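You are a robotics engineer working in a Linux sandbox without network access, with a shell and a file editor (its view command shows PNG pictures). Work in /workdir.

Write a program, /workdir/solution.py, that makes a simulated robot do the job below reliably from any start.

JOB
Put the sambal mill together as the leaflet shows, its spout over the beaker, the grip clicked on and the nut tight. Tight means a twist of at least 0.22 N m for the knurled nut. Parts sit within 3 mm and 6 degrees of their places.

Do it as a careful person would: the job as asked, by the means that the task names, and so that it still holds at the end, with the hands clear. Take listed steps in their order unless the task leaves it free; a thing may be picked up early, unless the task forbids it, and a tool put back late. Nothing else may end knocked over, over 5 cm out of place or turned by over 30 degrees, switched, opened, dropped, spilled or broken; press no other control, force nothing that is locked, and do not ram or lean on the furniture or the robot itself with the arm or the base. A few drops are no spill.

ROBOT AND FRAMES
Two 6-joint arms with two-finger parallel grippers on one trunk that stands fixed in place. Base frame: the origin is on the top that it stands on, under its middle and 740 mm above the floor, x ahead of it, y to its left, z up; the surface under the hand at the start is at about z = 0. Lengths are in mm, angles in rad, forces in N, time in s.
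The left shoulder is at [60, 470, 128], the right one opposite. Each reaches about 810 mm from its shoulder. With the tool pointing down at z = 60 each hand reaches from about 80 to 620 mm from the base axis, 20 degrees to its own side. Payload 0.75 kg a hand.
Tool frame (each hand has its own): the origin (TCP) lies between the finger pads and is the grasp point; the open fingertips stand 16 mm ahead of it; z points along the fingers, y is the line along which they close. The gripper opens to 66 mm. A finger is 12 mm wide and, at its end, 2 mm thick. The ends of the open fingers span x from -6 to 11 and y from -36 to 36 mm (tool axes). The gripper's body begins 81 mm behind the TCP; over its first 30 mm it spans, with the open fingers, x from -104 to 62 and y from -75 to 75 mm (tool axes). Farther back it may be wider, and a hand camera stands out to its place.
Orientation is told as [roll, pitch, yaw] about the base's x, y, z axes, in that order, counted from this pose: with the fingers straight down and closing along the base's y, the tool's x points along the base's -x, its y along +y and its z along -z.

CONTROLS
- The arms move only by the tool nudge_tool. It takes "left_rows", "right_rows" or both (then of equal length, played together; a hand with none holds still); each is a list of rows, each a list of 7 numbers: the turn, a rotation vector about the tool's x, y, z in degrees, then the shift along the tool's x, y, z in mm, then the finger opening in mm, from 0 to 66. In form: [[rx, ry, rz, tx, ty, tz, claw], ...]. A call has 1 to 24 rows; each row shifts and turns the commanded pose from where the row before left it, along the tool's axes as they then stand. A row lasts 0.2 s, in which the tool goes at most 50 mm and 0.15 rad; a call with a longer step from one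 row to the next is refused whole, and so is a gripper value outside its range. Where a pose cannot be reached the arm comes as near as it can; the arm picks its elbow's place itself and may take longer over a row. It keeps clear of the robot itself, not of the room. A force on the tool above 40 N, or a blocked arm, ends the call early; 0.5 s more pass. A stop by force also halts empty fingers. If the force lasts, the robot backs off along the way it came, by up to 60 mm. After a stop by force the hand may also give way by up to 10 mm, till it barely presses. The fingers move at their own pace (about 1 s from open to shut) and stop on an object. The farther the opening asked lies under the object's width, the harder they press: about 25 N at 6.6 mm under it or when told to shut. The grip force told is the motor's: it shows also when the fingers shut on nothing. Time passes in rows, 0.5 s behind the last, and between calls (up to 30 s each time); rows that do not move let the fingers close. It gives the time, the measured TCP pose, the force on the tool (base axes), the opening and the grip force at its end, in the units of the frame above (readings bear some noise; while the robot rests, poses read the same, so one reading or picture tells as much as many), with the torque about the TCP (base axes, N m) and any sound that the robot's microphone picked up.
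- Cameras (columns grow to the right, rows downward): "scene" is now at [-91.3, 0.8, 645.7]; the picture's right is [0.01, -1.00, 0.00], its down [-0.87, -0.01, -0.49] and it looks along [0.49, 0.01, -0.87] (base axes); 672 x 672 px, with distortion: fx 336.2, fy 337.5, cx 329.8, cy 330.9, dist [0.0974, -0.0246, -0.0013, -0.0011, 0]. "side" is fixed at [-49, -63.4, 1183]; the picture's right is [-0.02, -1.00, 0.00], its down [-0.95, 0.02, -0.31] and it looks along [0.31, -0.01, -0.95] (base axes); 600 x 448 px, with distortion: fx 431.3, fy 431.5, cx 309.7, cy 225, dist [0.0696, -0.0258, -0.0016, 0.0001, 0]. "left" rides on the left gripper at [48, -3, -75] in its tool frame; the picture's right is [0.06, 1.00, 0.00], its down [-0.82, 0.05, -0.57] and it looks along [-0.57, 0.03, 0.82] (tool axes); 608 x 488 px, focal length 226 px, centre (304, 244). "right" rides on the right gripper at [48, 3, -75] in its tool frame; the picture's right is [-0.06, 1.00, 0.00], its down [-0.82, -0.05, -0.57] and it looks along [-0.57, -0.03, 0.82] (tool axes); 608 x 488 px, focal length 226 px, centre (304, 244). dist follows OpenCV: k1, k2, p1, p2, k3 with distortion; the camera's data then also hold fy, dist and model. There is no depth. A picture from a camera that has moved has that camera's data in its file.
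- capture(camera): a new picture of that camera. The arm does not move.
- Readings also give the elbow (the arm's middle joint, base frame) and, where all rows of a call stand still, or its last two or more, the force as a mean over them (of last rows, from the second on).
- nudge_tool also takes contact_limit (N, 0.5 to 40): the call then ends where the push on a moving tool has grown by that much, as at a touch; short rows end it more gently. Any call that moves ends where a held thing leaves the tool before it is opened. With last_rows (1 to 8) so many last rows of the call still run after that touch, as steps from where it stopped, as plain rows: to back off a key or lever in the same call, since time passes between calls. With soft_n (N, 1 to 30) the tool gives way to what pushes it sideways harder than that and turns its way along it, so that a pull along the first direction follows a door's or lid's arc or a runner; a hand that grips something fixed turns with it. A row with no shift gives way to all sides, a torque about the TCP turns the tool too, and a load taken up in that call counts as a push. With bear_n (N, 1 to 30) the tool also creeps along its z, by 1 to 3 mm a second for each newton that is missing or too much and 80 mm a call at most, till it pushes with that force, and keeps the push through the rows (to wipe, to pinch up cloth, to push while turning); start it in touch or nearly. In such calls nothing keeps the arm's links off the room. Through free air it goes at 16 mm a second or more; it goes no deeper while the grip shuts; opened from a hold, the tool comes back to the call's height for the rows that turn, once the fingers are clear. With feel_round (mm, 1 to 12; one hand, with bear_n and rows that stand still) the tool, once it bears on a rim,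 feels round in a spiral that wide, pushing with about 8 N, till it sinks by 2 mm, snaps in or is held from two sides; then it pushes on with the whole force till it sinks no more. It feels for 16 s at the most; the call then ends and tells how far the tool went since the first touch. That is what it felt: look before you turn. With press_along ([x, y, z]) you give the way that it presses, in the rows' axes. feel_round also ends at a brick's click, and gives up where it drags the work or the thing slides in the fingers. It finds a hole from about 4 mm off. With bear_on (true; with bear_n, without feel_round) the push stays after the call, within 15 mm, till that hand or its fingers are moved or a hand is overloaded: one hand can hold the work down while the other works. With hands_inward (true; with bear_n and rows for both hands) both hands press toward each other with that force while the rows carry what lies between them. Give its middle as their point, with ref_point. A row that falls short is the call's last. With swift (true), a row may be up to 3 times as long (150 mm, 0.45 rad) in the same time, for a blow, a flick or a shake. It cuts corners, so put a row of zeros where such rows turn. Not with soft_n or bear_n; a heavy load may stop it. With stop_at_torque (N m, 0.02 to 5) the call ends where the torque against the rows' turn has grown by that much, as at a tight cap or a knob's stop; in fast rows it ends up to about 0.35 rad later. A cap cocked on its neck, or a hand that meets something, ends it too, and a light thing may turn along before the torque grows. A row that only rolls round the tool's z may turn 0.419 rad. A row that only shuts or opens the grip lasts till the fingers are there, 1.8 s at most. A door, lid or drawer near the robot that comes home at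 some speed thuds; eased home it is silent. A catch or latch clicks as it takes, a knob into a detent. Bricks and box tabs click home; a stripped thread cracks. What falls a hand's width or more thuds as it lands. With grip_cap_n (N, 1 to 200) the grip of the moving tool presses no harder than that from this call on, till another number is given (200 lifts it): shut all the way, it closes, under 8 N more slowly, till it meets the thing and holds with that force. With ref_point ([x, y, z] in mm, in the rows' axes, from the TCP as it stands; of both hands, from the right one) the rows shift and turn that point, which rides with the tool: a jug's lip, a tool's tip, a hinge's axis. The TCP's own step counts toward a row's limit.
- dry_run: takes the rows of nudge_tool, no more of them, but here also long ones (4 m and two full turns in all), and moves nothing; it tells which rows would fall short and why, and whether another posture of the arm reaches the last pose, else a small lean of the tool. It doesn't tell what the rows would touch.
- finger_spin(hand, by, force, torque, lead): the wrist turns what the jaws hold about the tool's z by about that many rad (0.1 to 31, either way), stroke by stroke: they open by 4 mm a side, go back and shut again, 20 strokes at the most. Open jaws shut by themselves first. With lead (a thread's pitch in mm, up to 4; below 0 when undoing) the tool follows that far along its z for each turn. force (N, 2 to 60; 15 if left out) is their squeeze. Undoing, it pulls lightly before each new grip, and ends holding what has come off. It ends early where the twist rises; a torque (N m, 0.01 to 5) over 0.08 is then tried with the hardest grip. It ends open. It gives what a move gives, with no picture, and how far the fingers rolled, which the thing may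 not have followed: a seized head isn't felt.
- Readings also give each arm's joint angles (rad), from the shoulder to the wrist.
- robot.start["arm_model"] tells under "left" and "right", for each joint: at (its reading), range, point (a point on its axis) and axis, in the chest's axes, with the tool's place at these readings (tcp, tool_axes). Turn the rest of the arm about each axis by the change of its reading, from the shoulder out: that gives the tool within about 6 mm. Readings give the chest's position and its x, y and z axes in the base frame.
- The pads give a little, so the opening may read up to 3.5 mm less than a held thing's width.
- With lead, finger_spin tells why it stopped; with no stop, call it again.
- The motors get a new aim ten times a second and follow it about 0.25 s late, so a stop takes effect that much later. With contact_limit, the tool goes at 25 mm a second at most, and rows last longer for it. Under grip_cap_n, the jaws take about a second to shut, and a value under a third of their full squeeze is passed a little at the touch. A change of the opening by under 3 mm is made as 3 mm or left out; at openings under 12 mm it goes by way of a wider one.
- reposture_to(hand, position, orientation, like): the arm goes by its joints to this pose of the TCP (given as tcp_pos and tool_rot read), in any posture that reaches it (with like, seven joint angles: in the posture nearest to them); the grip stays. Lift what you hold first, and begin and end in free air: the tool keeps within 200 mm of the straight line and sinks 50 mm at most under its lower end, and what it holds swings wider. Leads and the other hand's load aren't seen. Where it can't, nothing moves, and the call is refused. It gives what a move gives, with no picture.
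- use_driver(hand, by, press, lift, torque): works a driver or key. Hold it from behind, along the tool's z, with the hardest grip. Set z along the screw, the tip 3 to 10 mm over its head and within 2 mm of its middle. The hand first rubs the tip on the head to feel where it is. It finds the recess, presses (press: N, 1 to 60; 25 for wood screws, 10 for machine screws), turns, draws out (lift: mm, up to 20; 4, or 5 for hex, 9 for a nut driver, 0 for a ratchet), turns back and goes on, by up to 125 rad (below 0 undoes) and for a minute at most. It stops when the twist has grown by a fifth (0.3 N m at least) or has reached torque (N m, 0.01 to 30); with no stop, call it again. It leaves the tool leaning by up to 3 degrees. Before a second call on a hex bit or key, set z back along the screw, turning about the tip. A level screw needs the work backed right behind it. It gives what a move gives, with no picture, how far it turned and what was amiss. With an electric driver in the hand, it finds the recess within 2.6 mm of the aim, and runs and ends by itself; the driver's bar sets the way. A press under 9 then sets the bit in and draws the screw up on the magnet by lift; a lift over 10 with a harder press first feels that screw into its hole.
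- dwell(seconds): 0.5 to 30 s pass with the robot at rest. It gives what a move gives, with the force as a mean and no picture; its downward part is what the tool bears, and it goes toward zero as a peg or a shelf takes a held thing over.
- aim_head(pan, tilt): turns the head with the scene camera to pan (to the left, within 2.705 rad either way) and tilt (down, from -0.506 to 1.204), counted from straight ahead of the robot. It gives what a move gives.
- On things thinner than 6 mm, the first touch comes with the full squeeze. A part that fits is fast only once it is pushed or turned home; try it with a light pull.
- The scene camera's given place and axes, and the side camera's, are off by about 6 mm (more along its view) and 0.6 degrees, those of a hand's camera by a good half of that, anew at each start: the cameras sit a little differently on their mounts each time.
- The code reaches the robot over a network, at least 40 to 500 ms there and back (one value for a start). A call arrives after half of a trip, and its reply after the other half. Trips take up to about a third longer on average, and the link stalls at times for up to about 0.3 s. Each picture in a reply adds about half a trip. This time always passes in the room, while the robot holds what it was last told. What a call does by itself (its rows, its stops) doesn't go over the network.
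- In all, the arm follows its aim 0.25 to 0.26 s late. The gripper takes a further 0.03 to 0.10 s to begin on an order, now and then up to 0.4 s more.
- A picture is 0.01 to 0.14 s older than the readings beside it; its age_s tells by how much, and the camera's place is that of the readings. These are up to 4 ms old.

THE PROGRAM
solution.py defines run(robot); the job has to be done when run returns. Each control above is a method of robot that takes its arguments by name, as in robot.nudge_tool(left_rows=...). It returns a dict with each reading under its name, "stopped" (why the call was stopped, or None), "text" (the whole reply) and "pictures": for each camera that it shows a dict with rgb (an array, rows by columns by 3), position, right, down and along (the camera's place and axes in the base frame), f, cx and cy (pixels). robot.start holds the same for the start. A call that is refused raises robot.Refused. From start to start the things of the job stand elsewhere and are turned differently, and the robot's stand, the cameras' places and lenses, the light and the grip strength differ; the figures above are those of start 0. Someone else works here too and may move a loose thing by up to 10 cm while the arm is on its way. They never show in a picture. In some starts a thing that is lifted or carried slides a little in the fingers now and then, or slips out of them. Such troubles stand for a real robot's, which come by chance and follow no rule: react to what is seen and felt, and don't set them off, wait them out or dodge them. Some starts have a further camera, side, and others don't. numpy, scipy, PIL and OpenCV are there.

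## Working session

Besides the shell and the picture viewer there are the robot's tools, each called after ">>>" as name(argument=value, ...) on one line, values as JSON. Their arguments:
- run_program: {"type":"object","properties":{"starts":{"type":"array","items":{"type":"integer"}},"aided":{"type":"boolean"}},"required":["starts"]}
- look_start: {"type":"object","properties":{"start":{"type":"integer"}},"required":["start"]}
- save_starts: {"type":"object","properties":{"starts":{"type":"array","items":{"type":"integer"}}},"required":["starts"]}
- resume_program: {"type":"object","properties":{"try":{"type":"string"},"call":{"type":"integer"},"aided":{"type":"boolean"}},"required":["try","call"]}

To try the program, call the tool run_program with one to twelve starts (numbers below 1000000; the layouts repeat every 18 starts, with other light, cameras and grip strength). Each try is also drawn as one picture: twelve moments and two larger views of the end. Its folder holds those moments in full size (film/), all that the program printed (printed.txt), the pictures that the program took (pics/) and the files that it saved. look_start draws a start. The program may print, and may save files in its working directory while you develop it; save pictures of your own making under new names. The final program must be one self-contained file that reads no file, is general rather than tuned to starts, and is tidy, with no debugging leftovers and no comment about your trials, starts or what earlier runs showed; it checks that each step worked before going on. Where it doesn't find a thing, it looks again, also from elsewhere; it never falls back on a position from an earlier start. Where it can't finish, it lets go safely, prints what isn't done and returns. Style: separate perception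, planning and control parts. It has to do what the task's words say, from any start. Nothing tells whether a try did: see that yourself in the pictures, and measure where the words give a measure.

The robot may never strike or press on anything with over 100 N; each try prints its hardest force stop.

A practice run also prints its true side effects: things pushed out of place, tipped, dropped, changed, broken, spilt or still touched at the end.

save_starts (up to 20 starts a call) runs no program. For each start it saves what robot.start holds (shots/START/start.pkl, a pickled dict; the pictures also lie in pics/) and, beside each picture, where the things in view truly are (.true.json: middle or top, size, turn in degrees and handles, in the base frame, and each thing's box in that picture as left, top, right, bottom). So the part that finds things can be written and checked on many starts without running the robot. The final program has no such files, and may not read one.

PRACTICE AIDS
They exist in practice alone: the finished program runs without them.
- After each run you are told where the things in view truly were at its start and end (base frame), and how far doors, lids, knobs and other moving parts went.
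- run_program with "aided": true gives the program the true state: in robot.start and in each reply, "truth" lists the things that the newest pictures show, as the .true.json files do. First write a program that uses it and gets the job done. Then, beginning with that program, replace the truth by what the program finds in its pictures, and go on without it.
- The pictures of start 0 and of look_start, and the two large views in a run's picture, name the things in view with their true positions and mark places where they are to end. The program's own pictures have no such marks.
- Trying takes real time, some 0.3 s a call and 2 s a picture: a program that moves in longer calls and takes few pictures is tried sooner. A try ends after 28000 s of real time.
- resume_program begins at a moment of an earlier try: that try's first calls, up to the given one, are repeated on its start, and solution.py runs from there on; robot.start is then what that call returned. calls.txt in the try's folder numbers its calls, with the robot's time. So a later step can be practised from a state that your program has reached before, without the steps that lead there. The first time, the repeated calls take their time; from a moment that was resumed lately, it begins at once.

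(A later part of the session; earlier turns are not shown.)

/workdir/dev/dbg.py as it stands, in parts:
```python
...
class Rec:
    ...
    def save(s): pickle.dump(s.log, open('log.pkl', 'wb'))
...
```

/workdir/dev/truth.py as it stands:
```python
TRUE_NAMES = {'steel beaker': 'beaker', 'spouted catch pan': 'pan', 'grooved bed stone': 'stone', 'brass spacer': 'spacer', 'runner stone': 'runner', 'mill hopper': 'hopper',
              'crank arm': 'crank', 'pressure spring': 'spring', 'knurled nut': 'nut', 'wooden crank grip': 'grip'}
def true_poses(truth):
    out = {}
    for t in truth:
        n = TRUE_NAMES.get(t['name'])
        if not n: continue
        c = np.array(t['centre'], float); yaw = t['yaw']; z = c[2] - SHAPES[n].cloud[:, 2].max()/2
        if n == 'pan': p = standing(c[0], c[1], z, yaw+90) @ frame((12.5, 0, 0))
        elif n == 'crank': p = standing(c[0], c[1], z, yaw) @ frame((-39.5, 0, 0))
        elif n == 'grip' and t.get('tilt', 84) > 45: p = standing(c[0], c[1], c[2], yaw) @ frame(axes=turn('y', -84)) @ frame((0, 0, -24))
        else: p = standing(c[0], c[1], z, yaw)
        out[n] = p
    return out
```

```bash
cd /workdir/dev/src; cat h_grasps.py k_arm.py
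```

```text
# ======================================================================================================
# Planning: how to hold and move each part
# ======================================================================================================

class Grasp(NamedTuple):
    """Width between the pads, opening on the way, fingertip height on the part, the hand's leans (best first),
    the radius of the wall that is pinched (0: across the middle) and the bearings that the part allows."""
    width: float
    opening: float
    height: float
    leans: tuple
    wall: float = 0.0
    bearings: tuple = tuple(range(0, 360, 15))


GRASPS = {'beaker': Grasp(54, 66, 18, (28, 10, 45)),
          'pan': Grasp(3, 22, 9, (20, 30, 10, 40), 53.5, tuple(range(0, 360, 15))),
          'stone': Grasp(58, 66, 13, (41,)), 'spacer': Grasp(18, 36, 2.5, (43,)),
          'runner': Grasp(25, 46, 36, (28, 38)), 'hopper': Grasp(3, 20, 37, (20, 30, 40), 49.5),
          'crank': Grasp(34, 52, 3, (28, 38), 0, (-30, -15, 0, 15, 30, 150, 165, 180, 195, 210)),
          'spring': Grasp(19, 38, 4, (28, 38)), 'nut': Grasp(33.6, 52, 3, (28, 38)),
          'grip': Grasp(29, 48, 26, (45, 55, 65, 75, 85), 0, (180,))}
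ROUGH_STYLES = [(0, False), (20, False), (35, False), (50, False), (20, True), (35, True), (45, True)]
HOVER = 65.0
ROUND = ('beaker', 'spacer', 'hopper', 'spring', 'nut')


def hand_at(spot, bearing, lean, camera_up=True):
    """The hand's pose with the lowest corners of its fingertips on either side of the spot."""
    axes = hand_axes(bearing, lean, camera_up)
    corner = 2.75 + (-5.25 if camera_up else 5.25) * min(lean / 20, 1)
    return frame(spot - axes @ (corner, 0, 17), axes)


def holds_for(name, rough=False):
    """(penalty, the hand's pose in the part's frame); rough holds only serve to move it on the table."""
    grasp = GRASPS[name]
    if name == 'grip' and rough:
        return [(abs(np.sin(np.radians(bearing))), inverse(LYING) @ hand_at((0, 0, 4), bearing, lean, camera_up))
                for bearing in range(0, 360, 90) for lean, camera_up in ROUGH_STYLES]
    styles = ROUGH_STYLES if rough else [(lean, True) for lean in grasp.leans]
    holds = []
    for rank, (lean, camera_up) in enumerate(styles):
        for bearing in grasp.bearings:
            for wall in {grasp.wall, -grasp.wall}:
                spot = turn('z', bearing) @ (0, wall, grasp.height)
                if name != 'pan' or spot[0] > -0.6 * grasp.wall:
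                    holds.append((0.3 * rank * (not rough), hand_at(spot, bearing, lean, camera_up)))
    return holds


class Move(NamedTuple):
    """An arm takes a part with this hold and brings it to the goal pose."""
    cost: float
    side: str
    hold: np.ndarray
    goal: np.ndarray


class Access:
    """Rates how well an arm can go straight down to a hand pose from a given height above it."""

    def __init__(self, obstacles, opening, rise, least_gap):
        self.obstacles, self.bulk, self.least_gap, self.known = obstacles, Bulk(opening), least_gap, {}
        self.lifts = np.linspace(0, rise, 2 + int(rise / 45))

    def rate(self, side, pose):
        """(cost, joint angles at the top), or None."""
        key = side, (pose[:3] * (20, 20, 20, 0.5)).round().astype(int).tobytes()
            self.known[key] = self._rate(side, pose)

    def _rate(self, side, pose):
        way = [joints_for(side, shifted(pose, UP * lift)) for lift in self.lifts]
        room, gap = min(map(joint_room, way)), FAR_ENOUGH
        if room < 0 or np.abs(np.diff(way, axis=0)).max() > 30:
            return None
        for joints in way:
            gap = min(gap, self.obstacles.gap(side, joints, self.bulk, tips_too=False))
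            if gap < self.least_gap:
                return None
        return 2 * np.exp(-room / 8) + 0.7 * max(self.least_gap, 2) * np.exp(-(gap - self.least_gap) / 5), way[-1]


def best_move(start, goals, holds, taking, placing):
    """The cheapest move from the start pose to one of the (penalty, goal pose), or None."""
    moves = []
    for side in SHOULDERS:
        for penalty, hold in holds:
            if joint_room(joints_for(side, start @ hold)) < 0:
                continue
            ends = [(extra, goal, placing.rate(side, goal @ hold)) for extra, goal in goals]
            ends = [end for end in ends if end[2]]
            begin = taking.rate(side, start @ hold) if ends else None
            moves += [Move(penalty + extra + begin[0] + cost + np.abs(joints - begin[1]).max() / 300, side, hold, goal)
                      for extra, goal, (cost, joints) in (ends if begin else ())]
    return min(moves, key=lambda move: move.cost, default=None)


def free_spots(obstacles, radius, near):
    """Places on the table with that much room round them, the nearest first."""
    low = cKDTree(obstacles.points[obstacles.points[:, 2] < 120, :2])
    spots = np.array([(x, y) for x in range(60, 481, 35) for y in range(-315, 316, 35)], float)
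    spots = spots[low.query(spots)[0] > radius + 22]
    return spots[np.argsort(np.linalg.norm(spots - near, axis=1))]


def plan_move(name, start, goals, rise, obstacles):
    """The move that brings a part to its goal and True; or one to a handier place on the table and False."""
    opening, holds = GRASPS[name].opening, holds_for(name)
    taking = Access(obstacles, 66.0 if name == 'grip' else opening, HOVER, 5.0)
    placing = Access(obstacles, min(opening, GRASPS[name].width + 6), rise, 1.0)
    direct = best_move(start, goals, holds, taking, placing)
    if direct and direct.cost < 6:
        return direct, True
    holds = [entry for entry in holds
             if any(placing.rate(side, goal @ entry[1]) for side in SHOULDERS for _, goal in goals)]
    rough, best, found = holds_for(name, rough=True), (direct.cost - 2 if direct else np.inf, direct, True), 0
    rest = LYING if name == 'grip' else np.eye(4)
    spots = free_spots(obstacles, np.abs(carry(rest, SHAPES[name].cloud)[:, :2]).max(),
                       (start[:2, 3] + goals[0][1][:2, 3]) / 2)
    for spot in spots[:60:2]:
        places = [standing(*spot, 0, yaw) @ rest for yaw in range(0, 360, 30 if len(goals) < 24 or name == 'grip' else 360)]
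        onward = [(best_move(place, goals, holds, taking, placing), place) for place in places]
        onward = [(move.cost, place) for move, place in onward if move]
        if onward and name in ROUND + ('runner',):
            onward = [(onward[0][0], place) for place in spun(onward[0][1], range(0, 360, 30))]
        relay = best_move(start, onward, rough, taking, taking) if onward else None
        if relay:
            best, found = min(best, (relay.cost, relay, False), key=lambda entry: entry[0]), found + 1
        if best[0] < 3 or found > 3:
            break
    if best[1] is None:
        raise Trouble(f'neither arm can get at the {name}')
    return best[1:]


def viewpoints(side, target, mount, obstacles, distance, height):
    """Joint angles from which the hand's camera looks down at the target, with the fingertips at least that high."""
    found, bulk = [], Bulk(66.0)
    for lean, camera_up in ((0, False), (15, False), (10, True), (30, True), (45, True)):
        for bearing in range(0, 360, 20):
            axes = hand_axes(bearing, lean, camera_up)
            sight = axes @ mount[:3, :3] @ unit((0, -0.25, 1))
            pose = frame(target - distance * sight - axes @ mount[:3, 3], axes)
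            pose[2, 3] = max(pose[2, 3], height + 17)
            joints = joints_for(side, pose)
            if joint_room(joints) > 8 and obstacles.gap(side, joints, bulk) > 35:
                found.append(joints)
    return found
# ======================================================================================================
# Control: one arm
# ======================================================================================================

FRICTION = np.array([0.4, 0.5, 0.5, 0.45, 0.25, 0.45])


class Arm:
    """One arm with its gripper and camera. Poses are true ones, save for reading and command."""

    def __init__(self, robot, side, calibration):
        self.robot, self.side, self.calibration = robot, side, calibration
        self._note(robot.start)
        self.command, self.claw = self.reading, 66.0
        self.sag = np.array([0.0, 0.14, -0.45, 0.0, 0.15, 0.0])
        self.told_mount = self.mount = inverse(self.reading) @ View(robot.start['pictures'][side]).pose
        self.mounts = []

    def _note(self, reply):
        self.reply = reply
        axes = Rotation.from_euler('xyz', self.read('tool_rot')).as_matrix() @ TOOL_DOWN
        self.reading = frame(self.read('tcp_pos'), axes)

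    def read(self, name):
        return self.reply[f'{self.side}_{name}']

    @property
    def width(self):
        return self.read('gripper_width')

    @property
    def joints(self):
        return joints_for(self.side, self.reading) + self.calibration.offsets(self.side)

    @property
    def pose(self):
        return tool_pose(self.side, self.joints)

    def as_read(self, pose):
        return tool_pose(self.side, joints_for(self.side, pose) - self.calibration.offsets(self.side))

    def send(self, commands, **options):
        """Runs a row for each commanded pose; tells whether they all ran."""
        for first in range(0, len(commands), 24):
            poses = [self.command] + commands[first:first + 24]
            steps = [inverse(a) @ b for a, b in zip(poses, poses[1:])]
            rows = [[round(float(value), 5) for value in (*rotvec(step[:3, :3]), *step[:3, 3], self.claw)]
                    for step in steps]
            self._note(self.robot.nudge_tool(**{f'{self.side}_rows': rows}, **options))
            if self.reply['stopped'] or 'short' in self.reply['text']:
                self.command = self.reading
                return False
            self.command = poses[-1]
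        return True

    def go(self, *route, step=45.0):
        """Goes by these joint angles, makes up for the joints' friction and learns how they sag."""
        change = route[-1] - (route[-2] if len(route) > 1 else self.joints)
        aims = [joints - self.calibration.offsets(self.side) + self.sag for joints in route]
        last = aims[-1] + FRICTION * np.sign(change) * (np.abs(change) > 0.15)
        stops = [joints_for(self.side, self.command)] + aims[:-1] + [last]
        line = [aim for a, b in zip(stops, stops[1:]) for aim in joint_line(self.side, a, b, step, min(7.5, step / 3))]
        if not self.send([tool_pose(self.side, aim) for aim in line + [last, aims[-1]]]):
            raise Trouble(f'the {self.side} arm was held up')
        self.sag += 0.6 * np.clip(route[-1] - self.joints, -1, 1)

    def reach(self, pose, step=15.0):
        """A short move to a pose, repeated while the hand is still turned amiss."""
        for _ in range(3):
            self.go(joints_for(self.side, pose), step=step)
            if np.linalg.norm(step_between(self.pose, pose)[3:]) < 0.6:
                break

    def glide(self, shift, step=8.0, rest=1):
        """Shifts the command without turning it."""
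        shift = self.as_read(shifted(self.pose, shift))[:3, 3] - self.reading[:3, 3]
        count = int(np.ceil(np.linalg.norm(shift) / step)) or 1
        return self.send([shifted(self.command, shift * min(row / count, 1)) for row in range(1, count + rest + 1)])

    def settle(self, point, target, within, tries=8):
        """Brings a point of the hand level-wise over the target; gives what is left of the distance."""
        for count in range(tries + 1):
            miss = (target - carry(self.pose, point)) * (1, 1, 0)
            if np.linalg.norm(miss) < within or count == tries:
                return np.linalg.norm(miss)
            self.glide(unit(miss) * (np.linalg.norm(miss) + 0.5), 5.0)

    def grip(self, opening, **options):
        self.claw = opening
        self.send([self.command] * 3, **options)

    def look(self):
        """A picture of the hand's camera, placed truly and with the fingers masked."""
        picture = self.robot.capture(camera=self.side)['pictures'][self.side]
        view = View(picture)
        self.reading = view.pose @ inverse(self.told_mount)
        if self.width > 60 and len(self.mounts) < 3:
            mount, score = fit_mount(picture, self.told_mount, self.width)
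            self.mounts += [step_between(self.told_mount, mount)] * (score > 0.5)
            self.mount = stepped(self.told_mount, np.median(self.mounts or [np.zeros(6)], 0))
        view.pose = self.pose @ self.mount
        mask_fingers(view, self.pose, self.width)
        return view
```

```bash
cd /workdir/dev; cat src/m_job.py dbg.py t_run.py t_ctl.py sh.py
```

```text
# ======================================================================================================
# Control: the job
# ======================================================================================================

class Seat(NamedTuple):
    """The height of a part's underside when fitted, the turn after which it fits again (0: any), and the height
    below which it must be placed exactly to go on."""
    height: float
    period: int
    tight: float


SEATS = {'beaker': Seat(PLATE_TOP, 0, PLATE_TOP + 3), 'pan': Seat(FLANGE_TOP, 360, BOSS_TOP),
         'stone': Seat(73, 90, BOSS_TOP), 'spacer': Seat(BOSS_TOP, 0, SPINDLE_TOP),
         'runner': Seat(95.5, 0, SPINDLE_TOP), 'hopper': Seat(112, 0, 118), 'crank': Seat(163, 60, SPINDLE_TOP),
         'spring': Seat(180, 0, SPINDLE_TOP), 'nut': Seat(212, 0, SPINDLE_TOP), 'grip': Seat(173.2, 0, 198)}
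PARKED = {'left': frame((290, 480, 320), TOOL_DOWN), 'right': frame((290, -480, 320), TOOL_DOWN)}


class Job:
    """Keeps track of where things are and takes the steps of the leaflet."""

    def __init__(self, robot):
        self.robot, self.poses, self.fitted, self.clutter = robot, {}, [], np.zeros((0, 3))
        self.calibration = Calibration(standing(0, 0))
        self.arms = {side: Arm(robot, side, self.calibration) for side in SHOULDERS}

    # ---- what is where ---------------------------------------------------------------------------------

    def things(self, *but):
        """(shape, pose) of all that is known, but for the named ones."""
        base = self.calibration.base
        return [(SHAPES[name], base @ pose if name in self.fitted else pose)
                for name, pose in self.poses.items() if name not in but]

    def obstacles(self, *but):
        return Obstacles(ROBOT_BODY + self.things(*but), self.clutter)

    def travel(self, arm, pose, load=None, but=()):
        """Takes an arm to a pose by a free way; the other arm is parked first."""
        for other in self.arms.values():
            if other is not arm:
                self.park(other)
        self.route(arm, pose, load, but)

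    def route(self, arm, pose, load=None, but=()):
        bulk = Bulk(max(arm.claw, arm.width), load)
        arm.go(*find_route(arm.side, arm.joints, joints_for(arm.side, pose), bulk, self.obstacles(*but)))

    def park(self, arm):
        if np.linalg.norm(arm.pose[:3, 3] - PARKED[arm.side][:3, 3]) > 50:
            self.route(arm, PARKED[arm.side])

    def head_view(self):
        for arm in self.arms.values():
            self.park(arm)
        return View(self.robot.capture(camera='scene')['pictures']['scene'])

    def sight_base(self, arm, view, others=(), learn=True):
        """Fits the base in a hand's view and lets the calibration learn from it; gives its pose as seen, or None."""
        base, rough = self.calibration.base, self.calibration.count(arm.side) < 2
        others = [*self.things('base', 'leaflet'), *others, ROBOT_BODY[0]]
        doubt = doubt_from_camera(view.pose, base, *((10, 2.5) if rough else (2.5, 0.6)))
        fit = seek_shape(view, SHAPES['base'], spun(base, (-5, 0, 5) if rough else (0,)), doubt, 70 if rough else 8,
                         others, keep=6 if rough else 2)
        fit = fit_shape(view, SHAPES['base'], fit.pose, doubt, others, (1.3, 1.0, 0.9), base)
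        say('base', arm.side, fit.score, fit.length, step_between(base, fit.pose))
        show(view, 'base', fit.pose, others)
        if fit.score < 0.45 or fit.length < 150:
            return None
        in_hand = inverse(arm.pose) @ fit.pose
        if learn and fit.length > 400:
            self.calibration.add(arm.side, arm.joints, view, fit)
            view.pose = arm.pose @ arm.mount
        return arm.pose @ in_hand

    def calibrate(self, arm):
        """Shows the base to the hand's camera from three postures that differ widely."""
        middle = carry(self.calibration.base, (-20, 0, 60))
        choices = viewpoints(arm.side, middle, arm.mount, self.obstacles(), 300, 265)
        visited, views = [], []
        while self.calibration.count(arm.side) < 3:
            if len(visited) > 6 or not choices:
                raise Trouble(f'the {arm.side} camera does not find the base')
            apart = [min(np.linalg.norm((joints - other) * (3, 3, 3, 1, 2, 0.5)) for other in visited) if visited
                     else -np.abs(joints - arm.joints).max() for joints in choices]
            visited.append(choices[int(np.argmax(apart))])
            self.travel(arm, tool_pose(arm.side, visited[-1]))
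            view = arm.look()
            if self.sight_base(arm, view) is not None:
                views.append(view)
        return views

    def get_bearings(self):
        """Finds the base, the leaflet and the parts, and calibrates both arms."""
        head = self.head_view()
        fit = find_base(head)
        if fit is None:
            raise Trouble('the base is not to be seen')
        self.calibration.__init__(fit.pose)
        self.poses['base'], self.fitted = np.eye(4), ['base']
        leaflet = find_leaflet(head, fit.pose)
        if leaflet is not None:
            self.poses['leaflet'] = leaflet
        for arm in self.arms.values():
            self.calibrate(arm)
        base = self.calibration.base
        fit = fit_shape(head, SHAPES['base'], fit.pose, doubt_from_camera(head.pose, base, 7, 0.6), ROBOT_BODY,
                        prior=base)
        self.head_fix = base @ inverse(fit.pose)
        head.pose = self.head_fix @ head.pose
        self.poses.update(share_out(sightings(head, list(LOOKS), ROBOT_BODY + self.things())))
        self.clutter = find_clutter(head, ROBOT_BODY + self.things())

    # ---- taking ----------------------------------------------------------------------------------------

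    def goals(self, name):
        seat = SEATS[name]
        pose = self.calibration.base @ frame((RING_X * (name == 'beaker'), 0, seat.height))
        if name == 'crank':
            pose = pose @ standing(0, 0, 0, yaw_of(self.poses['runner']) + HEX_PHASE)
        if name == 'grip':
            pose = self.calibration.base @ self.poses['crank'] @ frame((CRANK_LENGTH, 0, 10.2))
        return [(0.0, goal) for goal in spun(pose, range(0, 360, seat.period or 15))]

    def sight_part(self, view, name, reach):
        """Fits a part that rests on the table near its known place; gives its pose or None."""
        start, others = self.poses[name], self.things(name, 'leaflet')
        doubt = (8, 8, 2.5, 0.6, 0.6, 6)
        fit = seek_resting(view, name, start, reach, others, doubt) if reach > 10 else \
            seek_shape(view, SHAPES[name], [start], doubt, reach, others, keep=2)
        period = 0 if name in ROUND else {'stone': 90, 'runner': 60}.get(name, 360)
        spin = rotvec(fit.pose[:3, :3] @ start[:3, :3].T)[2]
        pose = frame(fit.pose[:3, 3], turn('z', wrap(spin, period) if period else 0) @ start[:3, :3])
        say('part', name, fit.score, fit.length, step_between(start, pose), np.sqrt(np.diag(fit.covariance))[:3])
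        show(view, name, fit.pose, others)
        return pose if fit.score > 0.4 else None

    def take(self, name, move):
        """Grasps a part with the move's hold and lifts it; gives its pose in the hand."""
        arm, grasp = self.arms[move.side], GRASPS[name]
        arm.claw = grasp.opening
        self.travel(arm, shifted(self.poses[name] @ move.hold, UP * HOVER))
        for lift, reach in ((24, 25), (0, 5)):
            pose = self.sight_part(arm.look(), name, reach)
            if pose is None:
                raise Trouble(f'the {name} is not where it was')
            self.poses[name] = pose
            if lift:
                arm.reach(shifted(pose @ move.hold, UP * lift))
        tips = np.array([2.75, 0, 17])
        target = carry(pose @ move.hold, tips)
        arm.settle(tips, target, 1.0, 4)
        self.lower(arm, tips, target, 12.0)
        arm.settle(tips, target, 1.0, 2)
        held = inverse(arm.pose) @ pose
        say('at', target - carry(arm.pose, tips), step_between(arm.pose, pose @ move.hold)[3:])
        held[1, 3] -= carry(held, carry(move.hold, tips))[1]
        arm.grip(0.0)
        say('width', arm.width, arm.read('grip_force'))
        if not max(grasp.width - 5, 0.8) < arm.width < grasp.width + 4:
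            raise Trouble(f'the fingers missed the {name}')
        arm.glide(UP * (HOVER - 20), 10.0)
        return self.sight_held(arm, arm.look(), name, held, (1.5, 0.6, 1.5, 1.5, 2.5, 1.5))

    def sight_held(self, arm, view, name, held, doubt):
        fit = seek_held(view, name, arm.pose, held, doubt)
        pose = without_spin(fit.pose, arm.pose @ held) if name in ROUND + ('grip',) else fit.pose
        say('held', name, fit.score, fit.length, step_between(arm.pose @ held, pose), np.sqrt(np.diag(fit.covariance)))
        show(view, name, fit.pose)
        if fit.score < 0.3:
            raise Trouble(f'the {name} does not sit in the fingers as it should')
        return inverse(arm.pose) @ pose

    # ---- placing ---------------------------------------------------------------------------------------

    def lower(self, arm, point, target, step, steer=True):
        """Lowers a point of the hand to the target; gives the height that was left when it was held up, or 0."""
        free, lost = 3.5, 0.0
        miss = target - carry(arm.pose, point)
        while miss[2] < -0.6:
            asked, before = min(-miss[2] + lost / 4, step), miss[2]
            ran = arm.glide(np.r_[miss[:2] * 0.7 * steer, -asked], 4.0)
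            miss, push = target - carry(arm.pose, point), arm.read('contact_force')[2]
            say('  lower', miss, asked, arm.read('contact_force'), level=2)
            if miss[2] - before > 0.7 * asked:
                free, lost = min(push, 5.0) if asked > 3 else free, 0.0
            else:
                lost += asked - (miss[2] - before)
            if not ran or lost > 14 or (lost > 2 and push > max(free, 2.0) + 3.5):
                return max(-miss[2], 0.0)
        return 0.0

    def wiggle(self, arm, point, radius, twist):
        """Circles a point of the hand ever wider and twists the hand about it, keeping the push."""
        start = arm.command
        pivot = carry(start, point)
        commands = []
        for row in range(1, 24):
            swell = min(1.0, 0.5 + row / 32)
            shift = turn('z', row * 52) @ (radius * swell, 0, 0)
            commands.append(frame(pivot + shift, turn('z', twist * swell * np.sin(row * 0.62))) @ shifted(start, -pivot))
        arm.send(commands + [start])

    def aside(self, arm, name, held, hand, anchor_point):
        """A small shift from a hand pose at which the camera sees the point past the part that it holds."""
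        view, choices = arm.look(), []
        for distance in (0, 18, 26, 36, 48):
            for angle in range(0, 360, 30):
                shift = turn('z', angle) @ (distance, 0, 0)
                pose = shifted(hand, shift)
                view.pose = pose @ arm.mount
                spots = anchor_point + np.c_[circle(9, 7), np.zeros(len(circle(9, 7)))]
                back = inverse(pose @ held)
                hidden = SHAPES[name].hides(carry(back, spots), carry(back, view.eye)) | ~view.shows(view.project(spots))
                room = joint_room(joints_for(arm.side, pose))
                choices.append((hidden.sum() * 10 + distance + 100 * (room < 0) + 10 * np.exp(-room / 5), shift))
        return min(choices, key=lambda choice: choice[0])[1]

    def put(self, name, move, held):
        arm, seat, origin = self.arms[move.side], SEATS[name], held[:3, 3]
        entry = SPINDLE_TOP if name not in ('beaker', 'grip') else seat.tight + 12 * (name == 'beaker')
        in_base = inverse(self.calibration.base) @ move.goal
        over = shifted(move.goal, UP * (entry + 18 - seat.height)) @ inverse(held)
        if seat.tight == entry:
            over = shifted(over, self.aside(arm, name, held, over, np.r_[move.goal[:2, 3], entry]))
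        self.travel(arm, shifted(over, UP * 8), load_corners(name, inverse(held)), (name,))
        arm.reach(over)
        del self.poses[name]
        for level in sorted({entry, seat.tight}, reverse=True):
            view = arm.look()
            held = self.sight_held(arm, view, name, held, (0.7, 0.3, 0.7, 0.7, 1.2, 0.7))
            base = self.sight_base(arm, view, [(SHAPES[name], arm.pose @ held)], level == entry)
            base = self.calibration.base if base is None else base
            origin = held[:3, 3]
            spot = carry(base, np.r_[in_base[:2, 3], level])
            say('tilt', step_between(arm.pose @ held, base @ in_base)[3:])
            arm.settle(origin, spot, 1.0, 4)
            self.lower(arm, origin, spot + UP * 4, 7.0)
            say('settled', arm.settle(origin, spot, 0.4 if level == seat.tight else 1.5))
            show(arm.look(), name, arm.pose @ held)
            bottom = spot + UP * ((seat.height - 6 if level == seat.tight else seat.tight + 12) - level)
            for attempt in range(4):
                left = self.lower(arm, origin, bottom, 5.0 if level == seat.tight else 14.0, steer=level != seat.tight)
                say('left', left - 6 * (level == seat.tight), arm.read('contact_force'))
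                if left < 8.5 or (name == 'spacer' and left < 16):
                    break
                self.wiggle(arm, origin, 3.5 + attempt, 4.0 * bool(seat.period))
        self.poses[name], self.fitted = in_base, self.fitted + [name]
        arm.glide(UP * 3.0)
        arm.grip(min(GRASPS[name].width + 8, 66))
        arm.glide(UP * max(SPINDLE_TOP + 35 - arm.pose[2, 3], 0) if name != 'beaker' else UP * 70, 14.0)
        view = arm.look()
        base = self.sight_base(arm, view, learn=False)
        base = self.calibration.base if base is None else base
        fit = seek_shape(view, SHAPES[name], spun(base @ in_base, LOOKS[name][3] if name == 'runner' else (0,)),
                         (2, 2, 4, 1, 1, 5), 3, self.things(name, 'leaflet'))
        say('placed', name, fit.score, step_between(in_base, inverse(base) @ fit.pose), np.sqrt(np.diag(fit.covariance)))
        show(view, name, fit.pose)
        if name in ('runner', 'crank'):
            self.poses[name] = standing(*in_base[:3, 3], yaw_of(inverse(base) @ fit.pose))

    def set_down(self, name, move, held):
        arm = self.arms[move.side]
        self.travel(arm, shifted(move.goal @ inverse(held), UP * 40), load_corners(name, inverse(held)), (name,))
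        self.lower(arm, held[:3, 3], move.goal[:3, 3] - UP * 8, 8.0)
        arm.glide(UP * 3.0)
        self.poses[name] = move.goal
        arm.grip(GRASPS[name].opening)
        arm.glide(UP * HOVER, 14.0)

    def fit(self, name):
        for _ in range(3):
            seat = SEATS[name]
            rise = 50.0 if name in ('beaker', 'grip') else SPINDLE_TOP + 26 - seat.height
            goals = [(cost, shifted(goal, UP * 9 * (name == 'spacer'))) for cost, goal in self.goals(name)]
            move, final = plan_move(name, self.poses[name], goals, rise, self.obstacles(name))
            say('plan', name, move.side, move.cost, final, joints_for(move.side, self.poses[name] @ move.hold),
                joints_for(move.side, move.goal @ move.hold))
            held = self.take(name, move)
            if final:
                return self.put(name, move._replace(goal=shifted(move.goal, -UP * 9 * (name == 'spacer'))), held)
            self.set_down(name, move, held)


HEX_PHASE = 0.0
import pickle, glob, os, time, traceback
from PIL import Image, ImageDraw
np.set_printoptions(suppress=True, precision=2, linewidth=200)
STATE = {'calls': 0, 'rec': None, 'log': None}
def say(*a, level=1):
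    t = f"[{STATE['calls']}] " + ' '.join(f'{x:.2f}' if isinstance(x, (float, np.floating)) else ' '.join(str(np.array(x)).split()) if isinstance(x, (np.ndarray, list)) else str(x) for x in a)
    if STATE['log'] is None: STATE['log'] = open('log.txt', 'w')
    STATE['log'].write(t + '\n'); STATE['log'].flush()
    if level == 0: print(t)
def show(view, name, pose, others=()):
    os.makedirs('fits', exist_ok=True)
    k = 0
    while os.path.exists(f"fits/{STATE['calls']:04d}_{k}_{name}.pkl"): k += 1
    names = {id(s): n for n, s in SHAPES.items()}
    pickle.dump(dict(pic=STATE.get('pic'), truth=STATE.get('truth'), cam=view.pose, blocked=np.packbits(view.blocked), name=name, pose=pose, others=[(names[id(s)], p) for s, p in others if id(s) in names]), open(f"fits/{STATE['calls']:04d}_{k}_{name}.pkl", 'wb'))
class Rec:
    def __init__(s, robot):
        s._r = robot; s.start = robot.start; s.Refused = robot.Refused; s.log = [('start', {}, s._strip(robot.start))]; STATE['rec'] = s
    def _strip(s, r):
        r = dict(r); r['pictures'] = {k: {a: b for a, b in v.items() if a != 'rgb'} for k, v in r.get('pictures', {}).items()}; return r
    def __getattr__(s, n):
        f = getattr(s._r, n)
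        def g(**kw):
            r = f(**kw); s.log.append((n, kw, s._strip(r))); STATE['calls'] += 1
            if n == 'capture':
                STATE['pic'] = os.path.abspath(max(glob.glob(f"pics/*_{kw['camera']}.png"), key=lambda f: int(f[5:].split('_')[0]), default='')); STATE['truth'] = r.get('truth')
            elif r.get('stopped') or 'short' in r['text'] or any(w in r['text'].lower() for w in ('click', 'thud', 'crack', 'sound', 'hear')): say('TEXT', r.get('stopped'), '|', ' / '.join(l for l in r['text'].split('\n') if not l.startswith(('left_', 'right_', 'chest', 'head', 'time')))[:400])
            return r
        return g
    def save(s): pickle.dump(s.log, open('log.pkl', 'wb'))
def checkpoint(job, tag):
    d = dict(job={k: v for k, v in job.__dict__.items() if k not in ('robot', 'arms', 'calibration')}, cal=job.calibration.__dict__, calls=STATE['calls'],
             arms={s: {k: (STATE['rec']._strip(v) if k == 'reply' else v) for k, v in a.__dict__.items() if k not in ('robot', 'calibration')} for s, a in job.arms.items()})
    pickle.dump(d, open(f'ck_{tag}.pkl', 'wb')); say('CHECKPOINT', tag, STATE['calls'], level=0)
def restore(robot, path):
    d = pickle.load(open(path, 'rb')); job = Job.__new__(Job); job.__dict__.update(d['job']); job.robot = robot
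    job.calibration = Calibration.__new__(Calibration); job.calibration.__dict__.update(d['cal']); job.arms = {}
    for s, v in d['arms'].items():
        a = Arm.__new__(Arm); a.__dict__.update(v); a.robot = robot; a.calibration = job.calibration; job.arms[s] = a
    STATE['calls'] = d['calls']; return job
RESUME, STEPS = None, ['beaker', 'pan', 'stone']
def run(robot):
    robot = Rec(robot)
    try:
        if RESUME: job = restore(robot, RESUME)
        else:
            job = Job(robot); job.get_bearings()
            say('cal', job.calibration.state, [step_between(a.told_mount, a.mount) for a in job.arms.values()], sorted(job.poses), len(job.clutter)); checkpoint(job, 'bearings')
        for n in STEPS:
            job.fit(n); checkpoint(job, n)
    except Exception:
        say(traceback.format_exc(), level=0)
    robot.save()
def approach(arm, point, target, var, log):
    edges = arm.__dict__.setdefault('edges', {1: 0.2, -1: -0.2})
    for n in range(22):
        miss = target - carry(arm.pose, point); h = -miss[2]
        out = unit((target - SHOULDERS[arm.side]) * (1, 1, 0)); across = np.cross(UP, out); R = np.linalg.norm((target - SHOULDERS[arm.side])[:2]) * np.pi / 180
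        q = joints_for(arm.side, arm.reading); lag = joints_for(arm.side, arm.command) - q
        log.append(np.r_[miss @ out, miss @ across, h, lag, q])
        if h < 0.7: break
        s = np.clip(h / 3, 2, 8); dr = np.clip(0.9 * miss @ out, -0.45 * s, 0.45 * s); t = miss @ across; g = np.sign(t)
        if var == 0: dt = 0.8 * t
        elif var == 1: dt = (0.6 * t + g * max(0, 0.15 - g * lag[0]) * R) if abs(t) > 0.4 else 0
        else: dt = (g * max(0.3, (0.27 - g * lag[0]) * R + 0.5 * (abs(t) - 0.5))) if abs(t) > 0.4 else -0.5 * lag[0] * R
        arm.glide(out * dr + across * dt - UP * s, 4.0, rest=1)
def run(robot):
    robot = Rec(robot); job = restore(robot, '/workdir/runs/014_start0/ck_bearings.pkl'); rng = np.random.default_rng(1); logs = []
    tips = np.array([0, 0, 17.])
    for arm in list(job.arms.values())[::-1]:
        for k in range(12):
            tg = np.r_[341 + rng.uniform(-50, 20), 30 + rng.uniform(-30, 30), 250]
            c = [hand_at(tg, b, rng.choice((28, 43))) for b in range(0, 360, 15)]; c = [p for p in c if joint_room(joints_for(arm.side, shifted(p, UP * 30))) > 10]; P = c[rng.integers(len(c))]
            job.travel(arm, shifted(P, np.r_[rng.normal(size=2) * 15, 28])); tg = carry(P, tips)
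            arm.glide((tg - carry(arm.pose, tips)) * (1, 1, 0))
            log = []; approach(arm, tips, tg, k % 3, log); logs.append((arm.side, k % 3, np.array(log)))
    pickle.dump(logs, open('ctl.pkl', 'wb'))
from tools import *
def draw(f,size=330,pad=25,full=False,bare=False):
    d=pickle.load(open(f,'rb')); pic=d['pic']; v=loadv(pic); v.pose=d['cam']; v.blocked=np.unpackbits(d['blocked']).reshape(v.blocked.shape)>0
    it=[(SHAPES[d['name']],d['pose'])]; box=(60,0,548,488) if full else None
    if bare:
        p=v.project(carry(d['pose'],it[0][0].cloud)); box=box or (*np.maximum(p.min(0)-pad,0).astype(int),*np.minimum(p.max(0)+pad,v.size).astype(int)); it=[]
    return overlay(v,it,others=[(SHAPES[n],p) for n,p in d['others']],size=size,pad=pad,box=box,text=os.path.basename(f)[:-4])
if __name__=='__main__':
    run=glob.glob(f'/workdir/runs/{sys.argv[1]}*')[0]; a=sys.argv[2:]; o={k:eval(v) for k,v in (x.split('=') for x in a if '=' in x)}; a=[x for x in a if '=' not in x]; cols=o.pop('cols',4)
    fs=sorted(glob.glob(run+'/fits/*.pkl')); sel=[]
    for x in a:
        if '-' in x: lo,hi=map(int,x.split('-')); sel+=[f for f in fs if lo<=int(os.path.basename(f)[:4])<=hi]
        else: n,_,k=x.partition('_'); sel+=[f for f in fs if os.path.basename(f).startswith(f'{int(n):04d}_{k}')]
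    tile([draw(f,**o) for f in sel],'/workdir/v/a.png',cols)
```

```bash
cd /workdir/dev; cat tools.py; ls /workdir/start0 /workdir/start0/pics /workdir/v | head -80; cat /workdir/start0/pics/000_scene.true.json 2>/dev/null | head -c 3000
```

```text
import json, glob, pickle, sys, os, time
import numpy as np, cv2
from PIL import Image, ImageDraw
np.set_printoptions(suppress=True, precision=2, linewidth=170)
for _f in sorted(glob.glob('/workdir/dev/src/*.py')):
    exec(compile(open(_f).read(), _f, 'exec'))
def loadv(path):
    d = json.load(open(path.replace('.png', '.json'))); d['rgb'] = np.array(Image.open(path).convert('RGB'))
    return View(d)
def overlay(view, items, scale=3, box=None, pad=12, others=(), gamma=0.7, size=None, text=None):
    pix = []
    for k, (shape, pose) in enumerate(items):
        t = Trace(view, shape, pose, [o for j, o in enumerate(items) if j != k] + list(others))
        pix.append(t.place(pose)[1])
    if box is None:
        allp = np.vstack(pix)
        if len(allp) == 0: allp = np.array([[0, 0], view.size])
        lo = np.maximum(allp.min(0)-pad, 0).astype(int); hi = np.minimum(allp.max(0)+pad, view.size).astype(int)
        box = (*lo, *hi)
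    if size: scale = size/max(box[2]-box[0], box[3]-box[1])
    im = Image.fromarray((255*(view.rgb/255.)**gamma).astype(np.uint8)).crop(box)
    im = im.resize((int(im.width*scale), int(im.height*scale)), Image.BICUBIC)
    d = ImageDraw.Draw(im)
    for k, P in enumerate(pix):
        for u, v in (P+0.5-box[:2])*scale:
            d.rectangle((u-0.5, v-0.5, u+0.5, v+0.5), fill=[(255, 0, 0), (0, 80, 255), (255, 0, 255), (255, 255, 0)][k % 4])
    if text: d.text((2, 2), text, fill=(255, 0, 255))
    return im
def tile(ims, out, cols=4):
    w = max(i.width for i in ims); h = max(i.height for i in ims)
    W = Image.new('RGB', (w*min(cols, len(ims)), h*((len(ims)+cols-1)//cols)))
    for i, im in enumerate(ims): W.paste(im, ((i % cols)*w, (i//cols)*h))
    W.save(out)
def search(view, shape, pose, doubt, n=150, keep=6, others=(), seed=0):
    rng = np.random.default_rng(seed); tr = Trace(view, shape, pose, others)
    c = [stepped(pose, rng.normal(size=6)*doubt*0.8) for _ in range(n*10)]
    s = [tr.score(p, 1.4) for p in c]
    fits = [fit_shape(view, shape, c[i], doubt, others, prior=pose) for i in np.argsort(s)[::-1][:keep]]
    return max(fits, key=lambda f: f.score)
def report(shape, obs, spread=1.3):
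    """joint LSQ of per-edge offsets (fixed poses)"""
    acc = {}
    for view, pose, others in obs:
        t = Trace(view, shape, pose, others); off, w, ch = t.match(pose, spread); pull = ch[:, :3] @ pose[:3, :3]
        for l in np.unique(t.labels):
            m = t.labels == l; nm = shape.names[l]
            if nm[0] == 'line':
                tg = t.tangents[m][0]; a = unit(np.cross(tg, UP)) if abs(tg[2]) < .9 else np.array([1., 0, 0]); b = UP if abs(tg[2]) < .9 else np.array([0, 1., 0])
                J = np.c_[pull[m] @ a, pull[m] @ b]
            else:
                rad = t.points[m].copy(); rad[:, :2] -= nm[-1]; rad[:, 2] = 0
                J = np.c_[(pull[m]*unit(rad)).sum(1), pull[m][:, 2]]
            acc.setdefault(l, []).append((J, off[m], w[m], t.lengths[m]))
    for l, v in sorted(acc.items()):
        J, o, w, L = (np.concatenate([x[i] for x in v]) for i in range(4))
        d = np.linalg.solve(J.T @ (J*w[:, None]) + np.eye(2)*2, J.T @ (w*o))
        if L.sum() > 25: print(str([np.round(x, 1).tolist() if not isinstance(x, str) else x for x in shape.names[l]]).replace(' ', ''), 'd', d, 'q %.2f L %d' % (w.sum()/L.sum(), L.sum()))
exec(open('/workdir/dev/truth.py').read())
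/workdir/start0:
pics

/workdir/start0/pics:
000_left.json
000_left.png
000_right.json
000_right.png
000_scene.json
000_scene.png
000_side.json
000_side.png

/workdir/v:
a.png
a0.png
a1.png
a2.png
j2.pkl
j3.pkl
scenes0.png
scenes1.png
```

View /workdir/start0/pics/000_scene.png

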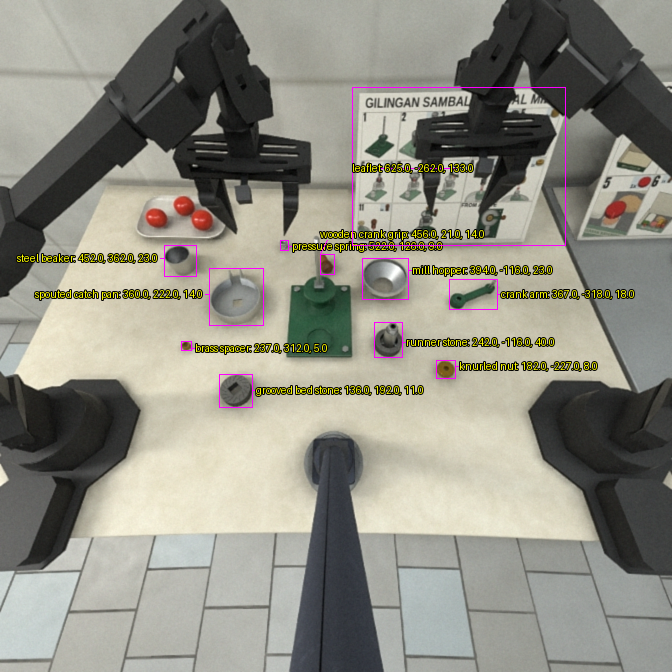

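```bash
cd /workdir/dev; ls /workdir/runs; ls /workdir/runs/016_start0/fits | tr '\n' ' '; cat truth.py; cat t_data.py
```

```text
002_start5
003_start0
004_start0
005_start0
006_start0
007_start3
008_start3
009_start3
010_start0
011_start3
012_start18
012_start19
012_start20
012_start21
012_start22
012_start23
012_start24
012_start25
012_start26
013_start22
014_start0
015_start0
016_start0
017_start0
018_start0
019_start0
0174_0_spacer.pkl 0177_0_spacer.pkl 0183_0_spacer.pkl 0188_0_base.pkl 0188_0_spacer.pkl 0201_0_spacer.pkl 0216_0_base.pkl 0216_0_spacer.pkl 0219_0_runner.pkl 0221_0_runner.pkl 0231_0_runner.pkl 0235_0_base.pkl 0235_0_runner.pkl 0246_0_runner.pkl 0274_0_base.pkl 0274_0_runner.pkl 0279_0_hopper.pkl 0281_0_hopper.pkl 0290_0_hopper.pkl 0293_0_base.pkl 0293_0_hopper.pkl 0298_0_hopper.pkl 0307_0_base.pkl 0307_0_hopper.pkl 0316_0_hopper.pkl 0330_0_base.pkl 0330_0_hopper.pkl 0333_0_crank.pkl 0335_0_crank.pkl 0342_0_crank.pkl 0347_0_base.pkl 0347_0_crank.pkl 0360_0_crank.pkl 0378_0_base.pkl 0378_0_crank.pkl 0381_0_spring.pkl TRUE_NAMES = {'steel beaker': 'beaker', 'spouted catch pan': 'pan', 'grooved bed stone': 'stone', 'brass spacer': 'spacer', 'runner stone': 'runner', 'mill hopper': 'hopper',
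              'crank arm': 'crank', 'pressure spring': 'spring', 'knurled nut': 'nut', 'wooden crank grip': 'grip'}
def true_poses(truth):
    out = {}
    for t in truth:
        n = TRUE_NAMES.get(t['name'])
        if not n: continue
        c = np.array(t['centre'], float); yaw = t['yaw']; z = c[2] - SHAPES[n].cloud[:, 2].max()/2
        if n == 'pan': p = standing(c[0], c[1], z, yaw+90) @ frame((12.5, 0, 0))
        elif n == 'crank': p = standing(c[0], c[1], z, yaw) @ frame((-39.5, 0, 0))
        elif n == 'grip' and t.get('tilt', 84) > 45: p = standing(c[0], c[1], c[2], yaw) @ frame(axes=turn('y', -84)) @ frame((0, 0, -24))
        else: p = standing(c[0], c[1], z, yaw)
        out[n] = p
    return out
def run(robot):
    robot = Rec(robot); job = restore(robot, '/workdir/runs/014_start0/ck_bearings.pkl'); data = []; rng = np.random.default_rng(1)
    SHAPES['spring'] = tube(0.6, 5.7, 8.2, 0.8, 17.2); GRASPS['spring'] = GRASPS['spring']._replace(width=16.5)
    def rec(arm, tag):
        v = arm.look(); cam = v.pose.copy(); b = job.sight_base(arm, v, learn=False)
        data.append(dict(side=arm.side, tag=tag, read=joints_for(arm.side, arm.reading), aim=joints_for(arm.side, arm.command), mount=arm.mount, told=arm.told_mount, cam=cam, base=b, pic=STATE['pic'], width=arm.width, hand=arm.pose))
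        pickle.dump(data, open('data.pkl', 'wb'))
    try:
        for arm in list(job.arms.values())[::-1]:
            B = job.calibration.base; ch = []
            for d, h in ((300, 265), (230, 255), (380, 330)): ch += viewpoints(arm.side, carry(B, (-20, 0, 60)), arm.mount, job.obstacles(), d, h)
            ch = sorted([ch[i] for i in rng.choice(len(ch), 14, replace=False)], key=lambda q: q[5])
            for q in ch: job.travel(arm, tool_pose(arm.side, q)); rec(arm, 'wide')
            c = [hand_at(carry(B, (0, 0, 245)), b, 30) for b in range(0, 360, 15)]; P = max(c, key=lambda p: min(joint_room(joints_for(arm.side, p)), 25))
            job.travel(arm, P); rec(arm, 'near')
            for sh in ((20, 0, 0), (-20, 0, 0), (-20, 0, 0), (20, 0, 0), (0, 20, 0), (0, -20, 0), (0, -20, 0), (0, 20, 0), (0, 0, 20), (0, 0, -20)):
                arm.glide(np.array(sh, float)); rec(arm, 'near')
        for name in ('crank', 'nut', 'hopper', 'runner', 'spring'):
          try:
            goals = job.goals(name); rest = job.poses[name]
            t = Access(job.obstacles(name), GRASPS[name].opening, HOVER, 5.0)
            move = best_move(rest, [(0, rest)], holds_for(name), t, t); arm = job.arms[move.side]
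            held = job.take(name, move); head = View(robot.start['pictures']['scene']) if 0 else None
            eye, along = np.array([-91.3, 0.8, 645.7]), np.array([0.489, 0.005, -0.872])
            for tilt in (8, 40, 88):
                best = []
                for a in range(0, 360, 30):
                    for b in range(0, 360, 15):
                        R = turn(along, a) @ aligning(UP, along) @ turn('x', tilt) @ turn('z', b)
                        P = frame(eye + along*(125 if name in ('hopper', 'runner') else 105), R) @ inverse(held); q = joints_for(arm.side, P)
                        if joint_room(q) > 3 and P[:3, 2] @ along < 0.1 and abs(P[:3, 1] @ along) < .4: best.append((np.abs(q - arm.joints).max(), P, q))
                best = [x for x in sorted(best, key=lambda x: x[0]) if job.obstacles(name).gap(arm.side, x[2], Bulk(40, load_corners(name, inverse(held)))) > 25][:1]
                if best:
                    job.travel(arm, best[0][1], load_corners(name, inverse(held)), (name,)); robot.capture(camera='scene'); say('SHOW', name, tilt, STATE['pic'][-14:], level=0)
                    pickle.dump(arm.pose @ held, open(f'show_{name}_{tilt}.pkl', 'wb'))
            job.set_down(name, move._replace(goal=job.poses[name]), held)
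          except Trouble as e: say(name, e, level=0); arm.grip(60); arm.glide(UP*40)
    except Exception:
        say(traceback.format_exc(), level=0)
    robot.save()
```

```bash
cd /workdir/dev; python sh.py 016 188_0 201 235_0 246 347_0 360 size=400 cols=3 bare=True full=True; cp ../v/a.png ../v/a0.png; python - <<'E'
from PIL import Image
ims=[]
for n in (166,270,274,202,206,238,305,309):
    import glob
    f=glob.glob(f'/workdir/runs/018_start0/pics/{n}_scene.png')
    if f: ims.append(Image.open(f[0]).crop((180,180,480,480)).resize((360,360),Image.BICUBIC))
W=Image.new('RGB',(360*4,720))
for i,im in enumerate(ims): W.paste(im,((i%4)*360,(i//4)*360))
W.save('/workdir/v/a1.png')
E
```

```text
(no output)
```

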